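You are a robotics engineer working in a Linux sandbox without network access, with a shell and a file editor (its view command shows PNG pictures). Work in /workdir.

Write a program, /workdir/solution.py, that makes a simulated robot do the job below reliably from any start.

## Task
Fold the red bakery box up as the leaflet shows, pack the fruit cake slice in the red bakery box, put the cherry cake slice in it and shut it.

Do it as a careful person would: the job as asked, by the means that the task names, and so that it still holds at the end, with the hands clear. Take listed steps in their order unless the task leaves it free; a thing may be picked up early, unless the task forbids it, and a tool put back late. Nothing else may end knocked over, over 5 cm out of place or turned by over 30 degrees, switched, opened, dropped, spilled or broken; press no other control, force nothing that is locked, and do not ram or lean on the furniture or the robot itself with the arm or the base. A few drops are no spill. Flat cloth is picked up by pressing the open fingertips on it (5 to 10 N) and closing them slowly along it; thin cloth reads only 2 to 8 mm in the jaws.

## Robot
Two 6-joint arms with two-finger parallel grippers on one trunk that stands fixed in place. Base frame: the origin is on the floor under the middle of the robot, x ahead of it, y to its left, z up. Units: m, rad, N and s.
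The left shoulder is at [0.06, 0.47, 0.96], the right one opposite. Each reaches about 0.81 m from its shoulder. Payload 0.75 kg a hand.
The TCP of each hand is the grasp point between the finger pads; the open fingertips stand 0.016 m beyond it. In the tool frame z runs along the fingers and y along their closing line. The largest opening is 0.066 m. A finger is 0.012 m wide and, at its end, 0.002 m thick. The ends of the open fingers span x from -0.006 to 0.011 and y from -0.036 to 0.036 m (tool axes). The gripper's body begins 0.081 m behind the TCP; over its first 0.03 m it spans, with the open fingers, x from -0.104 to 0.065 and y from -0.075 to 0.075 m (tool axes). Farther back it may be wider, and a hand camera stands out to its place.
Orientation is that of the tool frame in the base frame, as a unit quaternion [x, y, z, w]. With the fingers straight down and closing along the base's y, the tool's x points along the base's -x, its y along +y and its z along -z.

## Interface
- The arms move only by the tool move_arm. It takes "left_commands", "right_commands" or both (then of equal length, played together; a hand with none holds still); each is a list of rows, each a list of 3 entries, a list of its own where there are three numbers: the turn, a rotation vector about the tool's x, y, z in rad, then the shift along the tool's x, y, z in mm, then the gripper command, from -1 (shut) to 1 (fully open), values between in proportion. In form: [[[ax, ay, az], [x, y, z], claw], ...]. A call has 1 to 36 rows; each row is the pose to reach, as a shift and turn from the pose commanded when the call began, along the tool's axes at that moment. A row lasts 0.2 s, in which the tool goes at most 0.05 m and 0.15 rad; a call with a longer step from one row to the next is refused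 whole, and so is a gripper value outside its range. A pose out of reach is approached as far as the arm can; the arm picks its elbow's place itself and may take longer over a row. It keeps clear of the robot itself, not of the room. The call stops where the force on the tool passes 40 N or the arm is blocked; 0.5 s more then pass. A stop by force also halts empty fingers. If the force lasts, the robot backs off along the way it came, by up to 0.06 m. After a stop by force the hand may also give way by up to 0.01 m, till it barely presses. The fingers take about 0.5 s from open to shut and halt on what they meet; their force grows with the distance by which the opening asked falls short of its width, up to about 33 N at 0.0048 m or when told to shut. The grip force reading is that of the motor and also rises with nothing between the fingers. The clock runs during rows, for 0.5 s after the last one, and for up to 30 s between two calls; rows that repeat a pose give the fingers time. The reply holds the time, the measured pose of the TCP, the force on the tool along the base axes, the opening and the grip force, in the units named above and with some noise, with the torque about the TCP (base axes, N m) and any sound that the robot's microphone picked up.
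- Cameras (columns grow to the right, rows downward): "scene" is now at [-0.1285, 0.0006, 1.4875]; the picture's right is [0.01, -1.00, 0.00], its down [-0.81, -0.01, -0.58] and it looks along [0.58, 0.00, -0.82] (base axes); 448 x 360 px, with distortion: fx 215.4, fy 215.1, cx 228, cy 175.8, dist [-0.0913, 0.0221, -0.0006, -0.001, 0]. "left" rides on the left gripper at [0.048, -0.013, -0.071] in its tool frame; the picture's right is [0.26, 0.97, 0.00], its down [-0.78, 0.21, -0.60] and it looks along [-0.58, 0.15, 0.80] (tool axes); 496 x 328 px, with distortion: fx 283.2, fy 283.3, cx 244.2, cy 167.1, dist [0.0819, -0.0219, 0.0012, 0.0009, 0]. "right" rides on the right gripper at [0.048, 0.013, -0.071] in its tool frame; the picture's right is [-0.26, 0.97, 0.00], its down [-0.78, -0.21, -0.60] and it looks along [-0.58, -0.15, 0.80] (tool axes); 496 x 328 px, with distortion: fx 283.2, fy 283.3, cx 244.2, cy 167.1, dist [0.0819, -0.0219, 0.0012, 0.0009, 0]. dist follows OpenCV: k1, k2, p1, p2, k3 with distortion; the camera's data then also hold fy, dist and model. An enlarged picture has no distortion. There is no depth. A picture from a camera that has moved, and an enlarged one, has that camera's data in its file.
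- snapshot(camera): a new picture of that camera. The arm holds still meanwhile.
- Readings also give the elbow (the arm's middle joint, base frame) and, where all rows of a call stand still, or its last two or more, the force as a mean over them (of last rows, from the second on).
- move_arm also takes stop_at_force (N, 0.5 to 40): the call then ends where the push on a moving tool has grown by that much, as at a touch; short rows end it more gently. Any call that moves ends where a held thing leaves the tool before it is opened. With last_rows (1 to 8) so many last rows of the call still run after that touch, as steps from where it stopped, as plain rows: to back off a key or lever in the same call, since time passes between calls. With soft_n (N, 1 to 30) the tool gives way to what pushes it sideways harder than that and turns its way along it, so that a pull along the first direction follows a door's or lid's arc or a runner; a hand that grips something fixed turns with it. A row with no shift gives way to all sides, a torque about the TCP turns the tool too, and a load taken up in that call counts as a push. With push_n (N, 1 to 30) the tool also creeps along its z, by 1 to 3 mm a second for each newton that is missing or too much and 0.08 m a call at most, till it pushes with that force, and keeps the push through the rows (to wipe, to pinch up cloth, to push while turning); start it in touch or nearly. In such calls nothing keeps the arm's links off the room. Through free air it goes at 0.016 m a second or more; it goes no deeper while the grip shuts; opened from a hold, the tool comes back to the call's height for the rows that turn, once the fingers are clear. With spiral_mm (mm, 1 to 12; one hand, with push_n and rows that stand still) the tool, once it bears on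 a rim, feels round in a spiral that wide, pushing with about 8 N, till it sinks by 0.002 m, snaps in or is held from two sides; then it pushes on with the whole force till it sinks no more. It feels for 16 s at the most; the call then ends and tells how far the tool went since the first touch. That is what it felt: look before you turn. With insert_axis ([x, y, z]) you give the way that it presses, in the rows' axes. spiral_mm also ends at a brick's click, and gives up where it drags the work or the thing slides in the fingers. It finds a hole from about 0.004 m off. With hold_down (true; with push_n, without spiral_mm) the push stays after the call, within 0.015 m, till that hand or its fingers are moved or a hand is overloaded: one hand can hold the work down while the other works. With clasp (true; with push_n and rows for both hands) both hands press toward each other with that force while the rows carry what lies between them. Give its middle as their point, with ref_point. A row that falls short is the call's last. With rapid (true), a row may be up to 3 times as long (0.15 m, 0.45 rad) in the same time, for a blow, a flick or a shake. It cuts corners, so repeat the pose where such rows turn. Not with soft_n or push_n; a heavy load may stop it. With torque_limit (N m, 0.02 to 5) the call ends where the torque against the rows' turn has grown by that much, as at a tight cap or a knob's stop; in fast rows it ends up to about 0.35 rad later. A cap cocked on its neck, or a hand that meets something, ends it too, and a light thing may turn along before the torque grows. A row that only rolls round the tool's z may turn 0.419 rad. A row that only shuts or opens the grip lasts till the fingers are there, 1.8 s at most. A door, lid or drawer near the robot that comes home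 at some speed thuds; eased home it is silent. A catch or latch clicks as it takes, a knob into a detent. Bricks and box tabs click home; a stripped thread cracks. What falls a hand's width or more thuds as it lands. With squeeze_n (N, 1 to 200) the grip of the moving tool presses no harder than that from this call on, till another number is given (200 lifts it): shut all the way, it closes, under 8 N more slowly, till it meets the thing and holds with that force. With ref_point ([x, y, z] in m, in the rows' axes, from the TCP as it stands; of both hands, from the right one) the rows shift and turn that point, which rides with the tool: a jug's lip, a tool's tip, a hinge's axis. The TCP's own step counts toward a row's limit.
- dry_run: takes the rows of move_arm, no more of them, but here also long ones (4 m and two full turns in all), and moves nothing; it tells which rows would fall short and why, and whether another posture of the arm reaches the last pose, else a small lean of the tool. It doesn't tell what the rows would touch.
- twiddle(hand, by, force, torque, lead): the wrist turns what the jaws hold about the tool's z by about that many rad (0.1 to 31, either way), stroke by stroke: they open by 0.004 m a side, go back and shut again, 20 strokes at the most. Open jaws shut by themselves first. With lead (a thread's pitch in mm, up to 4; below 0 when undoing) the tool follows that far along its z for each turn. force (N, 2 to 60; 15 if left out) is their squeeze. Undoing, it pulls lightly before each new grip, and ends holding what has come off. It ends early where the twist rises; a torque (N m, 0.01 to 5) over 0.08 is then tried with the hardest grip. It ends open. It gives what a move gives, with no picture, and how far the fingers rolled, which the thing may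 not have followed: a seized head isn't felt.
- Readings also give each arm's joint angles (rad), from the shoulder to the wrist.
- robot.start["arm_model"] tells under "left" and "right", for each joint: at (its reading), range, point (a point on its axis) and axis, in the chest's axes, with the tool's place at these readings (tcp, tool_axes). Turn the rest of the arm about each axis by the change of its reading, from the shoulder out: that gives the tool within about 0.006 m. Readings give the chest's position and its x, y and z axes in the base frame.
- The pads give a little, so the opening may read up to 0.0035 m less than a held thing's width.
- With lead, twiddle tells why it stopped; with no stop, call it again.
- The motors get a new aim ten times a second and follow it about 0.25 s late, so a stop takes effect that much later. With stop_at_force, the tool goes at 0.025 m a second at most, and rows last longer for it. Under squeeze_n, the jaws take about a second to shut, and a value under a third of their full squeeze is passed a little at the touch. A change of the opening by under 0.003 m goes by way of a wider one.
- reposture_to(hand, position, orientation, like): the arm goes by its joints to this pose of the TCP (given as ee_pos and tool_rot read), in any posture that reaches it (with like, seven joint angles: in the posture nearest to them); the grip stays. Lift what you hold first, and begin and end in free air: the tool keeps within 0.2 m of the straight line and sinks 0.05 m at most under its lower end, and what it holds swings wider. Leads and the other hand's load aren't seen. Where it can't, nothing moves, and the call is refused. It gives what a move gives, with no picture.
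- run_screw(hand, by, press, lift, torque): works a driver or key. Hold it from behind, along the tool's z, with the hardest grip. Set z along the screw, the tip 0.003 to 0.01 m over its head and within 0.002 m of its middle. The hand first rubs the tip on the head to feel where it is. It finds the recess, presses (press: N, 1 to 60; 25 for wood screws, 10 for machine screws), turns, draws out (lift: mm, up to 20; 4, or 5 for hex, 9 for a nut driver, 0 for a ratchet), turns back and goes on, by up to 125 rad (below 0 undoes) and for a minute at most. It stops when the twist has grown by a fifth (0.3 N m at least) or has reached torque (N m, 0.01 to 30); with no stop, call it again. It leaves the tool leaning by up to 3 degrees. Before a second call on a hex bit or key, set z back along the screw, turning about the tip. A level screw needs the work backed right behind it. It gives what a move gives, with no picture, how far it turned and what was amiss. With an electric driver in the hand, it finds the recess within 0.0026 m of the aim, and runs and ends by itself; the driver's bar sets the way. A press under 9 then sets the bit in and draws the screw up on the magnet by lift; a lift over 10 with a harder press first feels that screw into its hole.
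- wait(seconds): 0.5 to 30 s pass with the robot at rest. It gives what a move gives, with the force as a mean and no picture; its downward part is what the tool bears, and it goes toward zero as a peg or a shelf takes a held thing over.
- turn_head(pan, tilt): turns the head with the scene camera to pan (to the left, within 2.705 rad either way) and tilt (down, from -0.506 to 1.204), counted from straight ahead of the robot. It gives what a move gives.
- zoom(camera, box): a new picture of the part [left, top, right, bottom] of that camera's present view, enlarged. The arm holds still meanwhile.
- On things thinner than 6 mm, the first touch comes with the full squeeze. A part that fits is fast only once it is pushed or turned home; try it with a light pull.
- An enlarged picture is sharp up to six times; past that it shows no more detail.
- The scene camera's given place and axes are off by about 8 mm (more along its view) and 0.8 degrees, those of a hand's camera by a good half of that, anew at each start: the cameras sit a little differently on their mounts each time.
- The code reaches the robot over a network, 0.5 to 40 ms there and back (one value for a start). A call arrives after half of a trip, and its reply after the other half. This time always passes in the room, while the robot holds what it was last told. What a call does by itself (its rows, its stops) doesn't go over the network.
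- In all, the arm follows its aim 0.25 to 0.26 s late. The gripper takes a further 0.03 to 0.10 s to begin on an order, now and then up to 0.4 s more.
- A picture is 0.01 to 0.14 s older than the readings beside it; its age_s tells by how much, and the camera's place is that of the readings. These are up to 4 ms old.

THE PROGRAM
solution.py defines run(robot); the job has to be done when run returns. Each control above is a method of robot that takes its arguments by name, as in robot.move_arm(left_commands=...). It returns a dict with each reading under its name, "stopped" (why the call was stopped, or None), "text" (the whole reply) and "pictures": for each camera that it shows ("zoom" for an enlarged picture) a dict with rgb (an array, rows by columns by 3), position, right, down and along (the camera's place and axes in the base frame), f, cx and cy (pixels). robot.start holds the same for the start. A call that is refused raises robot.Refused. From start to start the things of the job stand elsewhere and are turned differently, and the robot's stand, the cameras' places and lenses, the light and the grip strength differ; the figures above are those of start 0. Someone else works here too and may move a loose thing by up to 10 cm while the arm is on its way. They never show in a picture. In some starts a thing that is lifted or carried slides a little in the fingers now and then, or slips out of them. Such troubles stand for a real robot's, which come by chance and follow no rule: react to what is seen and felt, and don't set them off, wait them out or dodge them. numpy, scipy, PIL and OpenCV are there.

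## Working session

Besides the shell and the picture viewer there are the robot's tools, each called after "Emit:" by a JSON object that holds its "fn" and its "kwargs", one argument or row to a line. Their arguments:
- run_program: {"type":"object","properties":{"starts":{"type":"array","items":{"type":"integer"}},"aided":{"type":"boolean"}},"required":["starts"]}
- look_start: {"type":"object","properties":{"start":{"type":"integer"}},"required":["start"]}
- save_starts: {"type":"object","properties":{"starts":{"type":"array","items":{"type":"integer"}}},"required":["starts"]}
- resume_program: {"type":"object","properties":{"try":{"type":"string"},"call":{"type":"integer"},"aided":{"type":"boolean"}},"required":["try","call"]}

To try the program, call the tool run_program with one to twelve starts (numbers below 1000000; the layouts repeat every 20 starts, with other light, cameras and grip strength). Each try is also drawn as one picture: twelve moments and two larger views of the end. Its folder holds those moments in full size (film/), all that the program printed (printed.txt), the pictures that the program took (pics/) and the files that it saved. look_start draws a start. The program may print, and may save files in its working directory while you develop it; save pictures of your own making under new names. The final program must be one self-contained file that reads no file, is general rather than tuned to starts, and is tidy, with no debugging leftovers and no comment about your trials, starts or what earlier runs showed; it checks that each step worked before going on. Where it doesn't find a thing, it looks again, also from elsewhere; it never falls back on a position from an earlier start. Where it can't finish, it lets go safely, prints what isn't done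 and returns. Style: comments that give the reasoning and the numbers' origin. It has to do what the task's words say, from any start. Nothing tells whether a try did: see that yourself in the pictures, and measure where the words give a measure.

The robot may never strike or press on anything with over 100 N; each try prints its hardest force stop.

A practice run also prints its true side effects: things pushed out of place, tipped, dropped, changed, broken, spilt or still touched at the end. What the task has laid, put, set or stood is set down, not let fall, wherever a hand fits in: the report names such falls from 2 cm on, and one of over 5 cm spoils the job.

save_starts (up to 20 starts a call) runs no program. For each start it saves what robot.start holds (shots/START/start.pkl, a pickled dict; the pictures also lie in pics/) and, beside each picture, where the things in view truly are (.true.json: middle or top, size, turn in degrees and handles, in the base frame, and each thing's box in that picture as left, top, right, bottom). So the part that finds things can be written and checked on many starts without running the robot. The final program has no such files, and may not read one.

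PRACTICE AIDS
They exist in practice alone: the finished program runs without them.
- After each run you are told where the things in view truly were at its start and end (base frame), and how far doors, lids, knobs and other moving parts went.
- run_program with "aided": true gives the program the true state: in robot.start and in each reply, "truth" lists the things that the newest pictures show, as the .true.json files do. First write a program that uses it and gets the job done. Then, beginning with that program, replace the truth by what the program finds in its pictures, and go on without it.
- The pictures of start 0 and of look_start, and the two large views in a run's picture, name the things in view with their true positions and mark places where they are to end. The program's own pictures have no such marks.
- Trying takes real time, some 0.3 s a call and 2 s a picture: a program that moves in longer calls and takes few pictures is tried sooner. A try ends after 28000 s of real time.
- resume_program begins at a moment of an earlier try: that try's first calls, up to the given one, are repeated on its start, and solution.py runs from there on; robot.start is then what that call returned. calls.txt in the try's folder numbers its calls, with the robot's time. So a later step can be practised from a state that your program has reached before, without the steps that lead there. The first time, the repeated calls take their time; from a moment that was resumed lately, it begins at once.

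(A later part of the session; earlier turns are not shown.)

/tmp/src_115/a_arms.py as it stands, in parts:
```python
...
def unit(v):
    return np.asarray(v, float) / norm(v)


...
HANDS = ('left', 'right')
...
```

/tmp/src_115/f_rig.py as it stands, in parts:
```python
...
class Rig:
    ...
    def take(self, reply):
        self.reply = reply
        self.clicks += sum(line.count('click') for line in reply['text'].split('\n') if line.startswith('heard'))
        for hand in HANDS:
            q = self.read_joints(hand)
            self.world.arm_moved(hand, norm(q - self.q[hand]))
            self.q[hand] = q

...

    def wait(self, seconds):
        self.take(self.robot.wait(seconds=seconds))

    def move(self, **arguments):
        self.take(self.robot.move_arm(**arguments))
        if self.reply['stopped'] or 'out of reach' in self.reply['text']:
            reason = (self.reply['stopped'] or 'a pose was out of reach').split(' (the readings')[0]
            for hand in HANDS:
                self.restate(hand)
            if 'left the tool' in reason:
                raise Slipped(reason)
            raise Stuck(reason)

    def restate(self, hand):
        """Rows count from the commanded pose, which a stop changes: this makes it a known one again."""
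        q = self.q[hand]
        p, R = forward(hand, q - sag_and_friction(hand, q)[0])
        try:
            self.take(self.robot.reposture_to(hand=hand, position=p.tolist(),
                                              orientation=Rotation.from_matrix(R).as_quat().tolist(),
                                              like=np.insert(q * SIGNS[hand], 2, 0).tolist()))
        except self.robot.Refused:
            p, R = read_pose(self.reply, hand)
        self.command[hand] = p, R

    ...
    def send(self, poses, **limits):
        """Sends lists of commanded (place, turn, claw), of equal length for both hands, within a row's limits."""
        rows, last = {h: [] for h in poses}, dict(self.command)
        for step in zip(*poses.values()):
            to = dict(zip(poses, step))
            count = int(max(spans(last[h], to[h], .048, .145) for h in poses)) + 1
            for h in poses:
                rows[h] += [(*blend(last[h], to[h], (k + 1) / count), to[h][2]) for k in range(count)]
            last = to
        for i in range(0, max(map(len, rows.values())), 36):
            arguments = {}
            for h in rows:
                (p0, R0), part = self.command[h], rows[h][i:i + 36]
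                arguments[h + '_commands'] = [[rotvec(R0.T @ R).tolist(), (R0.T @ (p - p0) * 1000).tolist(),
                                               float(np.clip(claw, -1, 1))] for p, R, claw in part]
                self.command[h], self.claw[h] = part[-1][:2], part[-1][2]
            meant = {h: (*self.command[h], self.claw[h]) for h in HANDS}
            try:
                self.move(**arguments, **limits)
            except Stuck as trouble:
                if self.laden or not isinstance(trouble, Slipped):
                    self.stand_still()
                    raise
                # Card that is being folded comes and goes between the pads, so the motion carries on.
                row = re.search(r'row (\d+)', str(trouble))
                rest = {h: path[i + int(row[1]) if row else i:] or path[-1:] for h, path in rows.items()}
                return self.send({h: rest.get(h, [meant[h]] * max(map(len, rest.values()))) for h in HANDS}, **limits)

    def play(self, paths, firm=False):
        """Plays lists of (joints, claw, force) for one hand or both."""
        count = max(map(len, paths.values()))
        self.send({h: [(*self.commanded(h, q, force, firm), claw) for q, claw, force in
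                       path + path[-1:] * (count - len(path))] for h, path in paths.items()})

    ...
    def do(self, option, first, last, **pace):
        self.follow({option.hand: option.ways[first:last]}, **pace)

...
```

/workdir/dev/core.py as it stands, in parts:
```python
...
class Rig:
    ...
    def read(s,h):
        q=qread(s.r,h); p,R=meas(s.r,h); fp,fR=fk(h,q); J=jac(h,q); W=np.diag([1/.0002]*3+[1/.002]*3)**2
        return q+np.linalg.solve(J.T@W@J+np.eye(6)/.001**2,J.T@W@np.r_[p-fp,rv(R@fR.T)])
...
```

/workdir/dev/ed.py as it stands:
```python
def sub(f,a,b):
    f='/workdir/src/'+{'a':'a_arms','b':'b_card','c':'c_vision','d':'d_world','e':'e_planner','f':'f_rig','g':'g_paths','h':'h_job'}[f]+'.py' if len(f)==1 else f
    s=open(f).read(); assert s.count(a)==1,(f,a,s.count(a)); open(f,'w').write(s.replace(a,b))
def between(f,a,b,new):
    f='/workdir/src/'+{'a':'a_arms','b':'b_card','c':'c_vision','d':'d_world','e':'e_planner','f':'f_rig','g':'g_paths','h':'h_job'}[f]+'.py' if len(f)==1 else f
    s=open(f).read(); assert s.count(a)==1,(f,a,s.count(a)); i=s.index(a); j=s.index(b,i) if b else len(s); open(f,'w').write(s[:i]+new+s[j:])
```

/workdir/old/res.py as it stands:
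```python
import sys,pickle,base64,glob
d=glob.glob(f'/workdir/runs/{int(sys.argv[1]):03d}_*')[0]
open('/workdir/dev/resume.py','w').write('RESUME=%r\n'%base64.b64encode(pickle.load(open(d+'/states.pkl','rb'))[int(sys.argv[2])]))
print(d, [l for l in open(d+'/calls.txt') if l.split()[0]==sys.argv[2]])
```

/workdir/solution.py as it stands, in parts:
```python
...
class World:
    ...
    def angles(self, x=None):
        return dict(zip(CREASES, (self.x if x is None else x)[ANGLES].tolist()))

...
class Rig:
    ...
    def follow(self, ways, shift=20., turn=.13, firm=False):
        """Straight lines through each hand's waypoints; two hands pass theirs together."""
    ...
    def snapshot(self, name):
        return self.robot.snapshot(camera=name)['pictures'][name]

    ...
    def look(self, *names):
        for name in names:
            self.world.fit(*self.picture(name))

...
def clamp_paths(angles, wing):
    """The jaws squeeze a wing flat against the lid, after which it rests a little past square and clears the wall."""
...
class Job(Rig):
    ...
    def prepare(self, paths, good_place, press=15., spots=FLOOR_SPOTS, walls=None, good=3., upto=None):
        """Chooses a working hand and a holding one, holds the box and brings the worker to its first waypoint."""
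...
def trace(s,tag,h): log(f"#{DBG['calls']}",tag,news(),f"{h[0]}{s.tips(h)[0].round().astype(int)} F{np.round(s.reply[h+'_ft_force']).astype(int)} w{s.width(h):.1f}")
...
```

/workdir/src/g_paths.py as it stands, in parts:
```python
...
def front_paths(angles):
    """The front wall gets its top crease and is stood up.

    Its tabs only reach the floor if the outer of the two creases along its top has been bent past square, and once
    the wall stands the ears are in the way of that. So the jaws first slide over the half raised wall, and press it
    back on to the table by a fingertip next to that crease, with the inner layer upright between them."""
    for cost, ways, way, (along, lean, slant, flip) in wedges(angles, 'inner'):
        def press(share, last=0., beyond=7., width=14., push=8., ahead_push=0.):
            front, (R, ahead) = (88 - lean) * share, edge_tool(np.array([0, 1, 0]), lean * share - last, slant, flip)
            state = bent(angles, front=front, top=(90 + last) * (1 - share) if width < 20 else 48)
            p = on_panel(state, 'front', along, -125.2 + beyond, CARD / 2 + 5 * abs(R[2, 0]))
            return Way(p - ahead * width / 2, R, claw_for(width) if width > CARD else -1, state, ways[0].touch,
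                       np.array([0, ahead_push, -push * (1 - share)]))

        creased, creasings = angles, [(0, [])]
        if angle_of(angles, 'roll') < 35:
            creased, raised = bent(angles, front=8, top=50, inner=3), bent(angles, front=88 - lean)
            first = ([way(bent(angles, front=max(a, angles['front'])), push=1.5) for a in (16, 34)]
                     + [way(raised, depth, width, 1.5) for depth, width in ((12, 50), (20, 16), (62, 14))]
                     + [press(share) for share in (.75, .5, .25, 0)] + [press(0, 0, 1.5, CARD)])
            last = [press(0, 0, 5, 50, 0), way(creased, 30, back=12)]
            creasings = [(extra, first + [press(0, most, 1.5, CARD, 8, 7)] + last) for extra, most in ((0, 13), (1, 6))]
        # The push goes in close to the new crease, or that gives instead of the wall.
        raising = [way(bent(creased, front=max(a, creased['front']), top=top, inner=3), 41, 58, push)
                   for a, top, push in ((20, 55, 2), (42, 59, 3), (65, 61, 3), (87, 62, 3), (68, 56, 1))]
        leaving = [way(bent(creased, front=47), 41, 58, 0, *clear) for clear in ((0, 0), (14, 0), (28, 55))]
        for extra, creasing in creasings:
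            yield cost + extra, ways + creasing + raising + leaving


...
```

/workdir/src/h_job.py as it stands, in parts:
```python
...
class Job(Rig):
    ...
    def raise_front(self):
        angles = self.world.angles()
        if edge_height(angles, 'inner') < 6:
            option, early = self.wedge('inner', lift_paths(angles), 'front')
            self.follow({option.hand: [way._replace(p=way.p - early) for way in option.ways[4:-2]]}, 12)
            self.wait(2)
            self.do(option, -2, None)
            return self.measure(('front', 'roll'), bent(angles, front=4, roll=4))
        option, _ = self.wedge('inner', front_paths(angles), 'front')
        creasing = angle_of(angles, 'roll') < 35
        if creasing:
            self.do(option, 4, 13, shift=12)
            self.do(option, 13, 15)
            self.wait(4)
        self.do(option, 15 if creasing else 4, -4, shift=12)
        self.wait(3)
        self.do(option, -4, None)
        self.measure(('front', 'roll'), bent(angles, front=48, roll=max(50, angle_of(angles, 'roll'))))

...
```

```bash
cd /workdir; cp -r src /tmp/src_120; cat > /tmp/e1.py <<'EOF'
exec(open('/workdir/dev/ed.py').read())
between('f','    def wait(self, seconds):','    def restate(self, hand):','''    def wait(self, seconds):
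        """If the robot stops this, the hands take up their poses again, pressing less."""
        try:
            self.check(self.robot.wait(seconds=seconds))
        except Stuck:
            self.play({hand: [(self.aim[hand], self.claw[hand], .7 * self.force[hand])] for hand in HANDS})

    def check(self, reply):
        self.take(reply)
        if reply['stopped'] or 'out of reach' in reply['text']:
            reason = (reply['stopped'] or 'a pose was out of reach').split(' (the readings')[0]
            for hand in HANDS:
                self.restate(hand)
            raise (Slipped if 'left the tool' in reason else Stuck)(reason)

''')
sub('f','self.move(**arguments, **limits)','self.check(self.robot.move_arm(**arguments, **limits))')
sub('g','((12, 50), (20, 16), (62, 14))','((12, 50), (20, 21), (62, 21), (62, 14))')
sub('h','''            self.do(option, 4, 13, shift=12)
            self.do(option, 13, 15)
            self.wait(4)
        self.do(option, 15 if creasing else 4, -4, shift=12)''','''            self.do(option, 4, 14, shift=12)
            self.do(option, 14, 16)
            self.wait(4)
        self.do(option, 16 if creasing else 4, -4, shift=12)''')
EOF
python /tmp/e1.py; cat dev/ed.py; grep -n "self.move(" src/*.py dev/*.py | head; sed -n 50,72p src/f_rig.py; grep -n "wing" runs/119_*/log.txt | cut -c1-200 | head -90
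```

```text
def sub(f,a,b):
    f='/workdir/src/'+{'a':'a_arms','b':'b_card','c':'c_vision','d':'d_world','e':'e_planner','f':'f_rig','g':'g_paths','h':'h_job'}[f]+'.py' if len(f)==1 else f
    s=open(f).read(); assert s.count(a)==1,(f,a,s.count(a)); open(f,'w').write(s.replace(a,b))
def between(f,a,b,new):
    f='/workdir/src/'+{'a':'a_arms','b':'b_card','c':'c_vision','d':'d_world','e':'e_planner','f':'f_rig','g':'g_paths','h':'h_job'}[f]+'.py' if len(f)==1 else f
    s=open(f).read(); assert s.count(a)==1,(f,a,s.count(a)); i=s.index(a); j=s.index(b,i) if b else len(s); open(f,'w').write(s[:i]+new+s[j:])
        """The force with which the tool presses down."""
        return self.reply[hand + '_ft_force'][2]

    def wait(self, seconds):
        """If the robot stops this, the hands take up their poses again, pressing less."""
        try:
            self.check(self.robot.wait(seconds=seconds))
        except Stuck:
            self.play({hand: [(self.aim[hand], self.claw[hand], .7 * self.force[hand])] for hand in HANDS})

    def check(self, reply):
        self.take(reply)
        if reply['stopped'] or 'out of reach' in reply['text']:
            reason = (reply['stopped'] or 'a pose was out of reach').split(' (the readings')[0]
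            for hand in HANDS:
                self.restate(hand)
            raise (Slipped if 'left the tool' in reason else Stuck)(reason)

    def restate(self, hand):
        """Rows count from the commanded pose, which a stop changes: this makes it a known one again."""
        q = self.q[hand]
        p, R = forward(hand, q - sag_and_friction(hand, q)[0])
        try:
runs/119_start1005/log.txt:58:#350 t472 measured back 44(45) lid 14(14) wingR 53(53) [384.  90.  10.] wingR=53
runs/119_start1005/log.txt:60:#357 wait back=56 lid=13 wingR=172 <r 373 97 z2 14 t0> l[ 50 149 144] F[11 -1  0] w3.3
runs/119_start1005/log.txt:61:#361 t490 measured back 36(45) lid 26(16) wingR 106(100) [380.  89.  12.] back=45 lid=16 wingR=100
runs/119_start1005/log.txt:62:== folding wingR #361 t490 real 570
runs/119_start1005/log.txt:64:#372 t510 measured back 40(41) lid 16(16) wingL 50(52) [379.  91.  12.] back=41 wingL=52 <r 377 95 z1 11 t0>
runs/119_start1005/log.txt:66:#379 wait back=43 lid=22 wingL=172 <r 386 91 z1 6 t0> l[-48 157 136] F[1 1 8] w2.5
runs/119_start1005/log.txt:67:#383 t528 measured back 42(45) lid 20(16) wingL 100(100) [388.  88.   7.] lid=16 wingL=100
runs/119_start1005/log.txt:68:== folding wingL #383 t528 real 625
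runs/119_start1005/log.txt:86:swing check [(85, 86), (31, 28)]
runs/119_start1016/log.txt:63:#402 t509 measured back 45(45) lid 13(14) wingR 52(52) [388.  82.   9.] wingR=52
runs/119_start1016/log.txt:65:#409 wait back=55 wingR=172 <r 376 83 z2 13 t0> l[ 49 148 143] F[ 8 -2  1] w3.3
runs/119_start1016/log.txt:66:#413 t527 measured back 35(45) lid 27(17) wingR 111(100) [383.  82.  12.] back=45 wingR=100
runs/119_start1016/log.txt:67:== folding wingR #413 t527 real 570
runs/119_start1016/log.txt:69:#424 t545 measured back 39(42) lid 19(16) wingL 50(52) [383.  83.  12.] back=42 wingL=52
runs/119_start1016/log.txt:71:#431 wait lid=26 wingL=77 <r 393 74 z1 2 t0> l[-49 152 137] F[-2 -1  6] w0.1
runs/119_start1016/log.txt:72:#435 t563 measured back 43(45) lid 19(17) wingL 52(52) [392.  79.   7.] back=45 lid=17 wingL=52 <r 386 78 z1 7 t0>
runs/119_start1016/log.txt:74:#442 wait back=48 lid=22 wingL=153 <r 395 73 z1 1 t0> l[-48 143 141] F[0 0 4] w6.9
runs/119_start1016/log.txt:75:#446 t579 measured back 45(45) lid 17(17) wingL 89(88) [392.  80.   7.] back=45 lid=17 wingL=88 <r 387 78 z1 7 t0>
runs/119_start1016/log.txt:77:#453 wait back=50 lid=19 wingL=172 l[-50 142 140] F[ 1 -1  0] w5.8
runs/119_start1016/log.txt:78:#457 t594 measured back 45(45) lid 17(17) wingL 102(102) [391.  80.   8.] back=45 lid=17 wingL=102
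runs/119_start1016/log.txt:79:== folding wingL #457 t594 real 671
runs/119_start1016/log.txt:114:swing check [(87, 86), (27, 28)]
runs/119_start1019/log.txt:59:#374 t475 measured back 42(41) lid 15(17) wingR 53(53) flap 6(-1) [377. 108.   5.] wingR=53 <r 370 108 z1 4 t0>
runs/119_start1019/log.txt:61:#381 wait back=52 wingR=172 <r 361 111 z1 9 t0> l[ 50 154 141] F[12  0  0] w2.9
runs/119_start1019/log.txt:62:#385 t492 measured back 37(45) lid 26(17) wingR 96(100) [373. 109.   7.] back=45 wingR=100
runs/119_start1019/log.txt:63:== folding wingR #385 t492 real 543
runs/119_start1019/log.txt:65:#399 t517 measured back 40(40) lid 16(16) wingL 54(52) [371. 110.   8.] back=40 wingL=52
runs/119_start1019/log.txt:67:#412 wait back=43 lid=23 wingL=172 <r 371 108 z1 2 t0> l[-48 157 134] F[-1  4  8] w3.2
runs/119_start1019/log.txt:68:#416 t538 measured back 45(46) lid 18(17) wingL 100(100) [376. 109.   5.] lid=17 wingL=100 <r 368 110 z1 4 t0>
runs/119_start1019/log.txt:69:== folding wingL #416 t538 real 601
runs/119_start1019/log.txt:86:swing check [(87, 86), (27, 28)]
runs/119_start1027/log.txt:67:#388 t535 measured back 44(45) lid 15(15) wingR 54(52) [379.  98.   3.] wingR=52
runs/119_start1027/log.txt:69:#395 wait back=53 wingR=168 <r 373 97 z2 8 t0> l[ 49 147 144] F[10 -3 -1] w4.8
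runs/119_start1027/log.txt:70:#399 t553 measured back 39(45) lid 22(16) wingR 96(97) [374. 100.   6.] back=45 wingR=97
runs/119_start1027/log.txt:71:== folding wingR #399 t553 real 720
runs/119_start1027/log.txt:73:#410 t573 measured back 39(40) lid 17(15) wingL 56(52) [375. 100.   5.] back=40 wingL=52 <r 376 96 z2 5 t0>
runs/119_start1027/log.txt:75:#417 wait back=45 lid=20 wingL=169 <r 384 91 z1 0 t0> l[-48 157 137] F[ 0 -1  6] w3.6
runs/119_start1027/log.txt:76:#421 t590 measured back 44(45) lid 17(16) wingL 97(98) [382.  97.   1.] lid=16 wingL=98
runs/119_start1027/log.txt:77:== folding wingL #421 t590 real 771
runs/119_start1027/log.txt:95:swing check [(86, 86), (28, 27)]
runs/119_start11/log.txt:59:#362 t489 measured back 45(45) lid 15(15) wingR 53(52) [375.  79.  -1.] wingR=52
runs/119_start11/log.txt:61:#369 wait back=55 wingR=172 <r 365 78 z2 2 t0> l[ 48 146 146] F[11 -4  1] w3.8
runs/119_start11/log.txt:62:#373 t507 measured back 40(45) lid 23(16) wingR 99(100) [371.  81.   1.] back=45 wingR=100 <r 368 76 z1 1 t0>
runs/119_start11/log.txt:63:== folding wingR #373 t507 real 571
runs/119_start11/log.txt:65:#384 t526 measured back 39(40) lid 18(15) wingL 52(52) [371.  80.   0.] back=40 wingL=52
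runs/119_start11/log.txt:67:#391 wait back=46 wingL=172 <r 378 69 z1 -6 t0> l[-48 157 137] F[-2  2  4] w2.9
runs/119_start11/log.txt:68:#395 t544 measured back 44(45) lid 18(17) wingL 98(100) [379.  76.  -4.] wingL=100
runs/119_start11/log.txt:69:== folding wingL #395 t544 real 626
runs/119_start11/log.txt:90:swing check [(87, 88), (29, 27)]
runs/119_start134/log.txt:77:#454 t575 measured back 45(45) lid 12(14) wingR 53(52) [370.  83.  -2.] lid=14 wingR=52 <r 370 78 z1 -2 t0>
runs/119_start134/log.txt:79:#461 wait back=79 lid=16 wingR=172 <r 362 81 z3 1 t1> l[ 49  79 158] F[14 -9  0] w3.9
runs/119_start134/log.txt:80:#465 t594 measured back 41(45) lid 20(16) wingR 98(100) [364.  84.   1.] back=45 wingR=100
runs/119_start134/log.txt:81:== folding wingR #465 t594 real 671
runs/119_start134/log.txt:83:#476 t613 measured back 41(44) lid 19(16) wingL 54(53) [365.  84.   0.] wingL=53
runs/119_start134/log.txt:85:#483 wait lid=23 wingL=172 <r 373 77 z1 -5 t0> l[-47 150 140] F[-2  4  6] w3.3
runs/119_start134/log.txt:86:#487 t631 measured back 43(46) lid 19(17) wingL 100(100) [374.  81.  -5.] lid=17 wingL=100
runs/119_start134/log.txt:87:== folding wingL #487 t631 real 726
runs/119_start134/log.txt:105:swing check [(85, 87), (31, 28)]
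runs/119_start138/log.txt:69:#448 t566 measured back 45(45) lid 14(15) wingR 53(53) [373.  94.   4.] wingR=53
runs/119_start138/log.txt:71:#455 wait back=60 lid=9 wingR=172 <r 362 103 z2 10 t0> l[ 50 149 145] F[12  0  0] w2.5
runs/119_start138/log.txt:72:#459 t584 measured back 38(45) lid 23(17) wingR 99(100) [367.  95.   7.] back=45 lid=17 wingR=100 <r 365 101 z1 8 t0>
runs/119_start138/log.txt:73:== folding wingR #459 t584 real 657
runs/119_start138/log.txt:75:#470 t604 measured back 38(41) lid 19(16) wingL 54(52) [367.  96.   6.] back=41 wingL=52
runs/119_start138/log.txt:77:#477 wait back=45 lid=20 wingL=172 <r 375 96 z1 1 t0> l[-49 155 137] F[-1  2  5] w2.8
runs/119_start138/log.txt:78:#481 t621 measured back 42(46) lid 20(17) wingL 100(100) [375.  93.   2.] lid=17 wingL=100
runs/119_start138/log.txt:79:== folding wingL #481 t621 real 712
runs/119_start138/log.txt:97:swing check [(85, 87), (31, 29)]
runs/119_start148/log.txt:75:#429 t555 measured back 46(45) lid 13(15) wingR 55(53) [373.  80.   4.] wingR=53
runs/119_start148/log.txt:77:#436 wait back=56 lid=13 wingR=172 <r 365 82 z2 9 t0> l[ 50 147 145] F[10 -1 -1] w3.3
runs/119_start148/log.txt:78:#440 t574 measured back 31(45) lid 31(17) wingR 96(100) [370.  80.   7.] back=45 lid=17 wingR=100
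runs/119_start148/log.txt:79:== folding wingR #440 t574 real 711
runs/119_start148/log.txt:81:#451 t593 measured back 35(40) lid 21(16) wingL 56(52) [369.  82.   6.] back=40 wingL=52 <r 369 80 z1 6 t0>
runs/119_start148/log.txt:83:#458 wait back=44 wingL=148 <r 378 74 z1 0 t0> l[-48 160 134] F[0 0 7] w6.5
runs/119_start148/log.txt:84:#462 t612 measured back 41(45) lid 20(17) wingL 86(86) [376.  78.   2.] wingL=86
runs/119_start148/log.txt:86:#469 wait back=49 lid=20 wingL=172 l[-49 146 142] F[-4  3  6] w6.5
runs/119_start148/log.txt:87:#473 t627 measured back 41(46) lid 21(17) wingL 101(101) [376.  78.   2.] back=46 lid=17 wingL=101
runs/119_start148/log.txt:88:== folding wingL #473 t627 real 784
runs/119_start148/log.txt:109:swing check [(85, 87), (31, 28)]
```

```bash
cd /workdir; cat dev/res.py; cat dev/build.sh; sed -n 68,72p runs/119_start1016/log.txt; cat > dev/e_clamp.py <<'EOF'
LIMIT=3000
VAR=globals().get('VAR',0)
def test(s):
    name='wingL'; angles=s.world.angles()
    option=s.prepare(clamp_paths(angles,name),'lid'); h=option.hand
    s.do(option,1,2); s.look(h)
    def tr(t):
        s.snapshot('scene'); trace(s,t,h)
    if VAR==0:
        s.do(option,2,8); tr('all')
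    elif VAR==1:
        s.do(option,2,3); tr('in')
        for a,b in zip(option.ways[2:7],option.ways[3:8]):
            s.follow({h:[b._replace(claw=a.claw)]}); tr('push'); s.follow({h:[b]}); tr('close')
    elif VAR==2:
        s.do(option,2,3); tr('in')
        for i in range(3,8):
            s.do(option,i,i+1); tr('step')
    s.wait(4); tr('wait')
    s.do(option,8,None); tr('end')
EOF
python dev/res.py 119_start1016 424; echo "VAR=0" > dev/var.py; sh dev/build.sh dev/resume.py dev/var.py dev/e_clamp.py; wc -c solution.py
```

```text
# usage: res.py RUN CALL [RUN CALL ...]   (the blob is chosen by the robot's time)
import sys,pickle,base64,glob
R={}
for run,call in zip(sys.argv[1::2],sys.argv[2::2]):
    d=glob.glob('/workdir/runs/'+run+'*')[0]; t=[float(l.split()[1]) for l in open(d+'/calls.txt') if l.split()[0]==call][0]
    R[t]=base64.b64encode(pickle.load(open(d+'/states.pkl','rb'))[int(call)]); print(d,call,t)
open('/workdir/dev/resume.py','w').write('RESUME=%r\n'%R)
cd /workdir; if [ $# = 0 ]; then cat src/[a-h]_*.py > solution.py; else cat src/[a-h]_*.py dev/hooks.py "$@" > solution.py; fi; python -m py_compile solution.py
#413 plan l-0.2/g26/az-31t42[-101,164,127] r-0.9/g20/az0t0[-50,-71,29] 0s
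#424 t545 measured back 39(42) lid 19(16) wingL 50(52) [383.  83.  12.] back=42 wingL=52
#424 plan l2.0/g4/az-90t42[-70,166,128] r-0.9/g19/az0t0[-50,-71,29] 0s
#431 wait lid=26 wingL=77 <r 393 74 z1 2 t0> l[-49 152 137] F[-2 -1  6] w0.1
#435 t563 measured back 43(45) lid 19(17) wingL 52(52) [392.  79.   7.] back=45 lid=17 wingL=52 <r 386 78 z1 7 t0>
/workdir/runs/119_start1016 424 545.3
199443 solution.py
```

Emit:
{"fn": "resume_program", "kwargs": {
  "try": "runs/119_start1016",
  "call": 424,
  "aided": true
}}

```text
start 1016: the program ran to its end; ended at 561 s after 10 calls; force stops 0; side effects: sb box front is still touched; sb box inner is still touched; picture: runs/121_start1016/film.png
truly, at the start (base frame, m): red bakery box middle [0.475, 0.191, 0.741], turned 64.0 degrees; fruit cake slice middle [0.572, -0.128, 0.76], turned -53.0 degrees; red bakery box inside top [0.473, 0.192, 0.743], turned 64.0 degrees; cherry cake slice middle [0.647, -0.078, 0.76], turned -60.0 degrees; red bakery box back wall middle [0.385, 0.235, 0.741], turned to -0.0 degrees (shut 90.0, open 0.0); red bakery box lid middle [0.3, 0.276, 0.741], turned to 0.0 degrees (shut 90.0, open 0.0); red bakery box left back ear middle [0.341, 0.143, 0.741], turned to 0.0 degrees (shut 90.0, open 0.0); red bakery box left lid wing middle [0.257, 0.195, 0.741], turned to 0.0 degrees (shut 90.0, open 0.0); red bakery box right back ear middle [0.43, 0.326, 0.741], turned to 0.0 degrees (shut 90.0, open 0.0); red bakery box right lid wing middle [0.337, 0.36, 0.741], turned to 0.0 degrees (shut 90.0, open 0.0); red bakery box lid flap middle [0.219, 0.315, 0.741], turned to 0.0 degrees (shut 90.0, open 0.0); red bakery box left side middle [0.43, 0.099, 0.741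], turned to -0.0 degrees (shut 90.0, open 0.0); red bakery box right side middle [0.52, 0.283, 0.741], turned to -0.0 degrees (shut 90.0, open 0.0); red bakery box front wall middle [0.564, 0.147, 0.741], turned to -0.0 degrees (shut 90.0, open 0.0); red bakery box left front ear middle [0.52, 0.055, 0.741], turned to -0.0 degrees (shut 90.0, open 0.0); red bakery box right front ear middle [0.609, 0.239, 0.741], turned to -0.0 degrees (shut 90.0, open 0.0)
truly, at the end (base frame, m): red bakery box middle [0.387, 0.078, 0.741], turned 7.0 degrees; fruit cake slice middle [0.572, -0.128, 0.76], turned -53.0 degrees; red bakery box inside top [0.386, 0.08, 0.743], turned 7.0 degrees; cherry cake slice middle [0.647, -0.078, 0.76], turned -60.0 degrees; red bakery box left front ear middle [0.348, 0.002, 0.768], turned to 89.6 degrees (shut 90.0, open 0.0); red bakery box wall top middle [0.395, 0.008, 0.793], turned to 85.9 degrees (shut 90.0, open 0.0); red bakery box inner wall middle [0.395, 0.011, 0.768], turned to 94.6 degrees (shut 90.0, open 0.0); red bakery box front wall middle [0.396, 0.004, 0.767], turned to 89.6 degrees (shut 90.0, open 0.0); red bakery box left side middle [0.31, 0.069, 0.767], turned to 89.0 degrees (shut 90.0, open 0.0); red bakery box lid flap middle [0.364, 0.263, 0.917], turned to -0.5 degrees (shut 90.0, open 0.0); red bakery box left lid wing middle [0.287, 0.198, 0.848], turned to 52.0 degrees (shut 90.0, open 0.0); red bakery box left back ear middle [0.33, 0.142, 0.767], turned to 90.0 degrees (shut 90.0, open 0.0); red bakery box right side middle [0.462, 0.087, 0.767], turned to 90.7 degrees (shut 90.0, open 0.0); red bakery box lid middle [0.369, 0.22, 0.838], turned to 16.7 degrees (shut 90.0, open 0.0); red bakery box right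 back ear middle [0.425, 0.153, 0.767], turned to 92.1 degrees (shut 90.0, open 0.0); red bakery box back wall middle [0.375, 0.17, 0.76], turned to 44.7 degrees (shut 90.0, open 0.0)
truly, parts that move: red bakery box back wall turns from 90 (shut) to 0 (open) degrees: -0 at the start, -1 to 91.3 on the way, 44.7 at the end; red bakery box lid turns from 90 (shut) to 0 (open) degrees: 0 at the start, -0.8 to 36.7 on the way, 16.7 at the end; red bakery box left back ear turns from 90 (shut) to 0 (open) degrees: 0 at the start, -4.2 to 155.7 on the way, 90 at the end; red bakery box left lid wing turns from 90 (shut) to 0 (open) degrees: 0 at the start, 0 to 77.5 on the way, 52 at the end; red bakery box right back ear turns from 90 (shut) to 0 (open) degrees: 0 at the start, -15.5 to 160.1 on the way, 92.1 at the end; red bakery box right lid wing turns from 90 (shut) to 0 (open) degrees: 0 at the start, 0 to 172 on the way, 100 at the end; red bakery box lid flap turns from 90 (shut) to 0 (open) degrees: 0 at the start, -13.3 to 0 on the way, -0.5 at the end; red bakery box left side turns from 90 (shut) to 0 (open) degrees: -0 at the start, -0 to 136.7 on the way, 89 at the end
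```

```bash
cd /workdir; cat runs/121_start1016/log.txt | cut -c1-200; echo "VAR=1" > dev/var.py; sh dev/build.sh dev/resume.py dev/var.py dev/e_clamp.py
```

```text
#424 plan l2.0/g4/az-90t42[-70,166,128] r-0.9/g19/az0t0[-50,-71,29] 0s
#430 all sideR=91 sideL=89 feR=90 feL=90 beR=92 beL=90 front=90 top=86 inner=95 back=41 lid=26 wingR=100 wingL=78 <r 393 74 z1 2 t0> <f 572 -128 z20 -53 t0> <c 647 -78 z20 -60 t0> l[-49 151 137] F[-2 
#432 wait  l[-50 152 136] F[-3  1  4] w0.0
#434 end back=45 lid=17 wingL=52 <r 387 78 z1 7 t0> l[-83 216 165] F[ 0 -3 -8] w62.0
END 397 561.1 {'move_arm': (4, 11), 'snapshot': (5, 3), 'wait': (1, 3)} 
```

Emit:
{"fn": "resume_program", "kwargs": {
  "try": "runs/119_start1016",
  "call": 424,
  "aided": true
}}

```text
start 1016: the program ran to its end; ended at 569 s after 30 calls; force stops 0; side effects: sb box front is still touched; sb box inner is still touched; picture: runs/122_start1016/film.png
truly, at the start (base frame, m): red bakery box middle [0.475, 0.191, 0.741], turned 64.0 degrees; fruit cake slice middle [0.572, -0.128, 0.76], turned -53.0 degrees; red bakery box inside top [0.473, 0.192, 0.743], turned 64.0 degrees; cherry cake slice middle [0.647, -0.078, 0.76], turned -60.0 degrees; red bakery box back wall middle [0.385, 0.235, 0.741], turned to -0.0 degrees (shut 90.0, open 0.0); red bakery box lid middle [0.3, 0.276, 0.741], turned to 0.0 degrees (shut 90.0, open 0.0); red bakery box left back ear middle [0.341, 0.143, 0.741], turned to 0.0 degrees (shut 90.0, open 0.0); red bakery box left lid wing middle [0.257, 0.195, 0.741], turned to 0.0 degrees (shut 90.0, open 0.0); red bakery box right back ear middle [0.43, 0.326, 0.741], turned to 0.0 degrees (shut 90.0, open 0.0); red bakery box right lid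 wing middle [0.337, 0.36, 0.741], turned to 0.0 degrees (shut 90.0, open 0.0); red bakery box lid flap middle [0.219, 0.315, 0.741], turned to 0.0 degrees (shut 90.0, open 0.0); red bakery box left side middle [0.43, 0.099, 0.741], turned to -0.0 degrees (shut 90.0, open 0.0); red bakery box right side middle [0.52, 0.283, 0.741], turned to -0.0 degrees (shut 90.0, open 0.0); red bakery box front wall middle [0.564, 0.147, 0.741], turned to -0.0 degrees (shut 90.0, open 0.0); red bakery box left front ear middle [0.52, 0.055, 0.741], turned to -0.0 degrees (shut 90.0, open 0.0); red bakery box right front ear middle [0.609, 0.239, 0.741], turned to -0.0 degrees (shut 90.0, open 0.0)
truly, at the end (base frame, m): red bakery box middle [0.386, 0.078, 0.741], turned 7.0 degrees; fruit cake slice middle [0.572, -0.128, 0.76], turned -53.0 degrees; red bakery box inside top [0.386, 0.08, 0.743], turned 7.0 degrees; cherry cake slice middle [0.647, -0.078, 0.76], turned -60.0 degrees; red bakery box left front ear middle [0.347, 0.002, 0.768], turned to 89.6 degrees (shut 90.0, open 0.0); red bakery box wall top middle [0.395, 0.008, 0.793], turned to 85.9 degrees (shut 90.0, open 0.0); red bakery box inner wall middle [0.394, 0.011, 0.768], turned to 94.6 degrees (shut 90.0, open 0.0); red bakery box front wall middle [0.395, 0.004, 0.767], turned to 89.6 degrees (shut 90.0, open 0.0); red bakery box left side middle [0.31, 0.069, 0.767], turned to 89.0 degrees (shut 90.0, open 0.0); red bakery box lid flap middle [0.364, 0.26, 0.919], turned to -0.4 degrees (shut 90.0, open 0.0); red bakery box left lid wing middle [0.301, 0.195, 0.851], turned to 95.0 degrees (shut 90.0, open 0.0); red bakery box left back ear middle [0.329, 0.142, 0.767], turned to 90.0 degrees (shut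 90.0, open 0.0); red bakery box right side middle [0.462, 0.088, 0.767], turned to 90.7 degrees (shut 90.0, open 0.0); red bakery box lid middle [0.369, 0.219, 0.839], turned to 17.0 degrees (shut 90.0, open 0.0); red bakery box right back ear middle [0.425, 0.153, 0.767], turned to 92.1 degrees (shut 90.0, open 0.0); red bakery box back wall middle [0.375, 0.17, 0.76], turned to 45.5 degrees (shut 90.0, open 0.0)
truly, parts that move: red bakery box back wall turns from 90 (shut) to 0 (open) degrees: -0 at the start, -0 to 53.8 on the way, 45.5 at the end; red bakery box lid turns from 90 (shut) to 0 (open) degrees: 0 at the start, 0 to 23.9 on the way, 17 at the end; red bakery box left back ear turns from 90 (shut) to 0 (open) degrees: 0 at the start, 0 to 90.1 on the way, 90 at the end; red bakery box left lid wing turns from 90 (shut) to 0 (open) degrees: 0 at the start, 0 to 164.9 on the way, 95 at the end; red bakery box right back ear turns from 90 (shut) to 0 (open) degrees: 0 at the start, 0 to 92.1 on the way, 92.1 at the end; red bakery box right lid wing turns from 90 (shut) to 0 (open) degrees: 0 at the start, 0 to 100.2 on the way, 100.1 at the end; red bakery box lid flap turns from 90 (shut) to 0 (open) degrees: 0 at the start, -0.5 to 0 on the way, -0.4 at the end; red bakery box left side turns from 90 (shut) to 0 (open) degrees: -0 at the start, -0 to 89 on the way, 89 at the end
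```

```bash
cd /workdir; cat runs/122_start1016/log.txt | cut -c1-200
```

```text
#424 plan l2.0/g4/az-90t42[-70,166,128] r-0.9/g19/az0t0[-50,-71,29] 0s
#430 in sideR=91 sideL=89 feR=90 feL=90 beR=92 beL=90 front=90 top=86 inner=95 back=43 lid=16 wingR=100 wingL=52 <r 378 82 z1 11 t0> <f 572 -128 z20 -53 t0> <c 647 -78 z20 -60 t0> l[-70 167 126] F[-8 
#432 push back=51 l[-68 145 141] F[-4  5 -1] w66.0
#434 close  l[-68 144 141] F[-6  5  2] w52.1
#436 push back=54 wingL=74 <r 384 79 z2 8 t0> l[-56 141 143] F[-12   5  -3] w52.2
#438 close wingL=78 l[-55 141 142] F[-9  6  1] w38.4
#440 push back=49 lid=22 wingL=93 l[-52 141 142] F[-13   6  -1] w38.8
#442 close  <r 387 78 z1 6 t0> l[-51 141 142] F[-9  5  1] w28.7
#444 push back=45 wingL=97 l[-51 147 139] F[-13   7   0] w28.6
#446 close wingL=100 l[-50 147 139] F[-12   8   2] w21.2
#448 push back=42 wingL=110 l[-48 151 137] F[ 2 -1  6] w20.0
#450 close wingL=131 l[-48 153 136] F[0 0 5] w9.1
#452 wait wingL=165 l[-48 154 135] F[0 2 5] w2.7
#454 end back=46 lid=17 wingL=95 l[-83 215 165] F[-2 -2 -9] w61.7
END 34 569.1 {'move_arm': (14, 20), 'snapshot': (15, 8), 'wait': (1, 4)} 
```

```bash
cd /workdir; python - <<'EOF'
exec(open('/workdir/dev/ed.py').read())
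sub('/workdir/dev/e_clamp.py',"    elif VAR==2:","""    elif VAR==3:
        s.do(option,2,3); tr('in')
        for a,b,f in zip(option.ways[2:7],option.ways[3:8],(4,7,9,9,7)):
            b=b._replace(force=unit(b.force)*f)
            s.follow({h:[b._replace(claw=a.claw)]}); tr('push'); s.follow({h:[b]}); tr('close')
    elif VAR==2:""")
EOF
echo "VAR=3" > dev/var.py; sh dev/build.sh dev/resume.py dev/var.py dev/e_clamp.py
```

```text
(no output)
```

Emit:
{"fn": "resume_program", "kwargs": {
  "try": "runs/119_start1016",
  "call": 424,
  "aided": true
}}

```text
start 1016: the program ran to its end; ended at 569 s after 30 calls; force stops 0; side effects: sb box front is still touched; sb box inner is still touched; picture: runs/123_start1016/film.png
truly, at the start (base frame, m): red bakery box middle [0.475, 0.191, 0.741], turned 64.0 degrees; fruit cake slice middle [0.572, -0.128, 0.76], turned -53.0 degrees; red bakery box inside top [0.473, 0.192, 0.743], turned 64.0 degrees; cherry cake slice middle [0.647, -0.078, 0.76], turned -60.0 degrees; red bakery box back wall middle [0.385, 0.235, 0.741], turned to -0.0 degrees (shut 90.0, open 0.0); red bakery box lid middle [0.3, 0.276, 0.741], turned to 0.0 degrees (shut 90.0, open 0.0); red bakery box left back ear middle [0.341, 0.143, 0.741], turned to 0.0 degrees (shut 90.0, open 0.0); red bakery box left lid wing middle [0.257, 0.195, 0.741], turned to 0.0 degrees (shut 90.0, open 0.0); red bakery box right back ear middle [0.43, 0.326, 0.741], turned to 0.0 degrees (shut 90.0, open 0.0); red bakery box right lid wing middle [0.337, 0.36, 0.741], turned to 0.0 degrees (shut 90.0, open 0.0); red bakery box lid flap middle [0.219, 0.315, 0.741], turned to 0.0 degrees (shut 90.0, open 0.0); red bakery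 box left side middle [0.43, 0.099, 0.741], turned to -0.0 degrees (shut 90.0, open 0.0); red bakery box right side middle [0.52, 0.283, 0.741], turned to -0.0 degrees (shut 90.0, open 0.0); red bakery box front wall middle [0.564, 0.147, 0.741], turned to -0.0 degrees (shut 90.0, open 0.0); red bakery box left front ear middle [0.52, 0.055, 0.741], turned to -0.0 degrees (shut 90.0, open 0.0); red bakery box right front ear middle [0.609, 0.239, 0.741], turned to -0.0 degrees (shut 90.0, open 0.0)
truly, at the end (base frame, m): red bakery box middle [0.387, 0.078, 0.741], turned 7.0 degrees; fruit cake slice middle [0.572, -0.128, 0.76], turned -53.0 degrees; red bakery box inside top [0.386, 0.08, 0.743], turned 7.0 degrees; cherry cake slice middle [0.647, -0.078, 0.76], turned -60.0 degrees; red bakery box left front ear middle [0.348, 0.002, 0.768], turned to 89.6 degrees (shut 90.0, open 0.0); red bakery box wall top middle [0.395, 0.008, 0.793], turned to 85.9 degrees (shut 90.0, open 0.0); red bakery box inner wall middle [0.395, 0.011, 0.768], turned to 94.6 degrees (shut 90.0, open 0.0); red bakery box front wall middle [0.396, 0.004, 0.767], turned to 89.6 degrees (shut 90.0, open 0.0); red bakery box left side middle [0.31, 0.069, 0.767], turned to 89.0 degrees (shut 90.0, open 0.0); red bakery box lid flap middle [0.364, 0.26, 0.919], turned to -0.4 degrees (shut 90.0, open 0.0); red bakery box left lid wing middle [0.296, 0.194, 0.851], turned to 77.0 degrees (shut 90.0, open 0.0); red bakery box left back ear middle [0.33, 0.142, 0.767], turned to 90.0 degrees (shut 90.0, open 0.0); red bakery box right side middle [0.462, 0.087, 0.767], turned to 90.7 degrees (shut 90.0, open 0.0); red bakery box lid middle [0.369, 0.219, 0.839], turned to 17.0 degrees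 (shut 90.0, open 0.0); red bakery box right back ear middle [0.425, 0.153, 0.767], turned to 92.0 degrees (shut 90.0, open 0.0); red bakery box back wall middle [0.375, 0.169, 0.76], turned to 45.5 degrees (shut 90.0, open 0.0)
truly, parts that move: red bakery box back wall turns from 90 (shut) to 0 (open) degrees: -0 at the start, -0 to 53.6 on the way, 45.5 at the end; red bakery box lid turns from 90 (shut) to 0 (open) degrees: 0 at the start, 0 to 23 on the way, 17 at the end; red bakery box left back ear turns from 90 (shut) to 0 (open) degrees: 0 at the start, 0 to 90.1 on the way, 90 at the end; red bakery box left lid wing turns from 90 (shut) to 0 (open) degrees: 0 at the start, 0 to 130.3 on the way, 77 at the end; red bakery box right back ear turns from 90 (shut) to 0 (open) degrees: 0 at the start, 0 to 92.1 on the way, 92 at the end; red bakery box right lid wing turns from 90 (shut) to 0 (open) degrees: 0 at the start, 0 to 100.2 on the way, 100.1 at the end; red bakery box lid flap turns from 90 (shut) to 0 (open) degrees: 0 at the start, -0.5 to 0 on the way, -0.4 at the end; red bakery box left side turns from 90 (shut) to 0 (open) degrees: -0 at the start, -0 to 89 on the way, 89 at the end
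```

```bash
cd /workdir; cat runs/123_start1016/log.txt | cut -c1-200
```

```text
#424 plan l2.0/g4/az-90t42[-70,166,128] r-0.9/g19/az0t0[-50,-71,29] 0s
#430 in sideR=91 sideL=89 feR=90 feL=90 beR=92 beL=90 front=90 top=86 inner=95 back=42 lid=16 wingR=100 wingL=52 <r 378 82 z1 11 t0> <f 572 -128 z20 -53 t0> <c 647 -78 z20 -60 t0> l[-71 167 126] F[-9 
#432 push back=51 l[-69 146 139] F[-3  4 -2] w66.0
#434 close  l[-68 145 140] F[-4  4  1] w52.1
#436 push back=54 wingL=74 <r 384 80 z2 8 t0> l[-56 141 142] F[-12   6  -1] w52.3
#438 close wingL=78 l[-56 140 142] F[-8  6  2] w38.5
#440 push back=50 lid=20 wingL=91 <r 388 77 z1 5 t0> l[-49 141 142] F[-12   7  -2] w38.5
#442 close  l[-49 140 143] F[-7  1  1] w28.5
#444 push back=46 wingL=97 <r 391 75 z1 3 t0> l[-44 147 140] F[-12   8   0] w28.7
#446 close wingL=101 l[-44 147 141] F[-12   7  -1] w19.5
#448 push back=42 lid=23 wingL=107 l[-43 152 137] F[0 0 8] w19.5
#450 close wingL=129 l[-43 154 136] F[-2  2  6] w7.5
#452 wait  l[-43 155 135] F[-1  3  5] w7.1
#454 end back=46 lid=17 wingL=77 <r 387 78 z1 7 t0> l[-83 215 165] F[ -1  -2 -10] w62.3
END 31 568.8 {'move_arm': (14, 20), 'snapshot': (15, 7), 'wait': (1, 4)} 
```

```bash
cd /workdir; sed -i 's/(4,7,9,9,7)/(4,5,4,2,.1)/' dev/e_clamp.py; sh dev/build.sh dev/resume.py dev/var.py dev/e_clamp.py
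```

```text
(no output)
```

Emit:
{"fn": "resume_program", "kwargs": {
  "try": "runs/119_start1016",
  "call": 424,
  "aided": true
}}

```text
start 1016: the program ran to its end; ended at 569 s after 30 calls; force stops 0; side effects: sb box front is still touched; sb box inner is still touched; picture: runs/124_start1016/film.png
truly, at the start (base frame, m): red bakery box middle [0.475, 0.191, 0.741], turned 64.0 degrees; fruit cake slice middle [0.572, -0.128, 0.76], turned -53.0 degrees; red bakery box inside top [0.473, 0.192, 0.743], turned 64.0 degrees; cherry cake slice middle [0.647, -0.078, 0.76], turned -60.0 degrees; red bakery box back wall middle [0.385, 0.235, 0.741], turned to -0.0 degrees (shut 90.0, open 0.0); red bakery box lid middle [0.3, 0.276, 0.741], turned to 0.0 degrees (shut 90.0, open 0.0); red bakery box left back ear middle [0.341, 0.143, 0.741], turned to 0.0 degrees (shut 90.0, open 0.0); red bakery box left lid wing middle [0.257, 0.195, 0.741], turned to 0.0 degrees (shut 90.0, open 0.0); red bakery box right back ear middle [0.43, 0.326, 0.741], turned to 0.0 degrees (shut 90.0, open 0.0); red bakery box right lid wing middle [0.337, 0.36, 0.741], turned to 0.0 degrees (shut 90.0, open 0.0); red bakery box lid flap middle [0.219, 0.315, 0.741], turned to 0.0 degrees (shut 90.0, open 0.0); red bakery box left side middle [0.43, 0.099, 0.741], turned to -0.0 degrees (shut 90.0, open 0.0); red bakery box right side middle [0.52, 0.283, 0.741], turned to -0.0 degrees (shut 90.0, open 0.0); red bakery box front wall middle [0.564, 0.147, 0.741], turned to -0.0 degrees (shut 90.0, open 0.0); red bakery box left front ear middle [0.52, 0.055, 0.741], turned to -0.0 degrees (shut 90.0, open 0.0); red bakery box right front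 ear middle [0.609, 0.239, 0.741], turned to -0.0 degrees (shut 90.0, open 0.0)
truly, at the end (base frame, m): red bakery box middle [0.386, 0.078, 0.741], turned 7.0 degrees; fruit cake slice middle [0.572, -0.128, 0.76], turned -53.0 degrees; red bakery box inside top [0.386, 0.08, 0.743], turned 7.0 degrees; cherry cake slice middle [0.647, -0.078, 0.76], turned -60.0 degrees; red bakery box left front ear middle [0.347, 0.002, 0.768], turned to 89.6 degrees (shut 90.0, open 0.0); red bakery box wall top middle [0.395, 0.008, 0.793], turned to 85.9 degrees (shut 90.0, open 0.0); red bakery box inner wall middle [0.394, 0.011, 0.768], turned to 94.6 degrees (shut 90.0, open 0.0); red bakery box front wall middle [0.395, 0.004, 0.767], turned to 89.6 degrees (shut 90.0, open 0.0); red bakery box left side middle [0.31, 0.069, 0.767], turned to 89.0 degrees (shut 90.0, open 0.0); red bakery box lid flap middle [0.364, 0.26, 0.919], turned to -0.4 degrees (shut 90.0, open 0.0); red bakery box left lid wing middle [0.301, 0.195, 0.851], turned to 94.9 degrees (shut 90.0, open 0.0); red bakery box left back ear middle [0.329, 0.142, 0.767], turned to 90.0 degrees (shut 90.0, open 0.0); red bakery box right side middle [0.462, 0.087, 0.767], turned to 90.7 degrees (shut 90.0, open 0.0); red bakery box lid middle [0.369, 0.219, 0.839], turned to 17.0 degrees (shut 90.0, open 0.0); red bakery box right back ear middle [0.425, 0.153, 0.767], turned to 92.1 degrees (shut 90.0, open 0.0); red bakery box back wall middle [0.375, 0.17, 0.76], turned to 45.5 degrees (shut 90.0, open 0.0)
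truly, parts that move: red bakery box back wall turns from 90 (shut) to 0 (open) degrees: -0 at the start, -0 to 53.4 on the way, 45.5 at the end; red bakery box lid turns from 90 (shut) to 0 (open) degrees: 0 at the start, 0 to 23.6 on the way, 17 at the end; red bakery box left back ear turns from 90 (shut) to 0 (open) degrees: 0 at the start, 0 to 90.1 on the way, 90 at the end; red bakery box left lid wing turns from 90 (shut) to 0 (open) degrees: 0 at the start, 0 to 163 on the way, 94.9 at the end; red bakery box right back ear turns from 90 (shut) to 0 (open) degrees: 0 at the start, 0 to 92.1 on the way, 92.1 at the end; red bakery box right lid wing turns from 90 (shut) to 0 (open) degrees: 0 at the start, 0 to 100.2 on the way, 100.1 at the end; red bakery box lid flap turns from 90 (shut) to 0 (open) degrees: 0 at the start, -0.5 to 0 on the way, -0.4 at the end; red bakery box left side turns from 90 (shut) to 0 (open) degrees: -0 at the start, -0 to 89 on the way, 89 at the end
```

```bash
cd /workdir; cat runs/124_start1016/log.txt | cut -c1-200; grep -n "failed" src/e_planner.py
```

```text
#424 plan l2.0/g4/az-90t42[-70,166,128] r-0.9/g19/az0t0[-50,-71,29] 0s
#430 in sideR=91 sideL=89 feR=90 feL=90 beR=92 beL=90 front=90 top=86 inner=95 back=43 lid=16 wingR=100 wingL=52 <r 378 82 z1 11 t0> <f 572 -128 z20 -53 t0> <c 647 -78 z20 -60 t0> l[-70 166 126] F[-8 
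#432 push back=50 l[-69 146 139] F[-3  4 -3] w66.0
#434 close  l[-69 146 139] F[-6  5 -1] w52.1
#436 push back=53 wingL=72 <r 383 80 z2 8 t0> l[-59 142 140] F[-12   5   0] w52.3
#438 close wingL=77 l[-58 142 141] F[-10   6   1] w38.7
#440 push back=49 lid=21 wingL=90 <r 386 78 z1 7 t0> l[-54 142 140] F[-12   7   0] w38.7
#442 close  l[-54 142 140] F[-10   5   0] w28.7
#444 push back=44 wingL=95 l[-52 147 138] F[-12   8   0] w28.7
#446 close wingL=99 l[-52 147 138] F[-10   7   2] w21.0
#448 push wingL=109 l[-50 150 137] F[-2  0  3] w20.2
#450 close lid=24 wingL=161 l[-50 153 135] F[2 0 7] w2.7
#452 wait  l[-51 154 135] F[1 0 6] w2.5
#454 end lid=17 wingL=95 l[-83 215 165] F[  0  -2 -10] w61.8
END 32 568.5 {'move_arm': (14, 20), 'snapshot': (15, 7), 'wait': (1, 4)} 
41:        self.world, self.blocks, self.table, self.failed = world, {}, None, []
96:            for tried in self.failed:  # what has just failed gives way to something a little different
```

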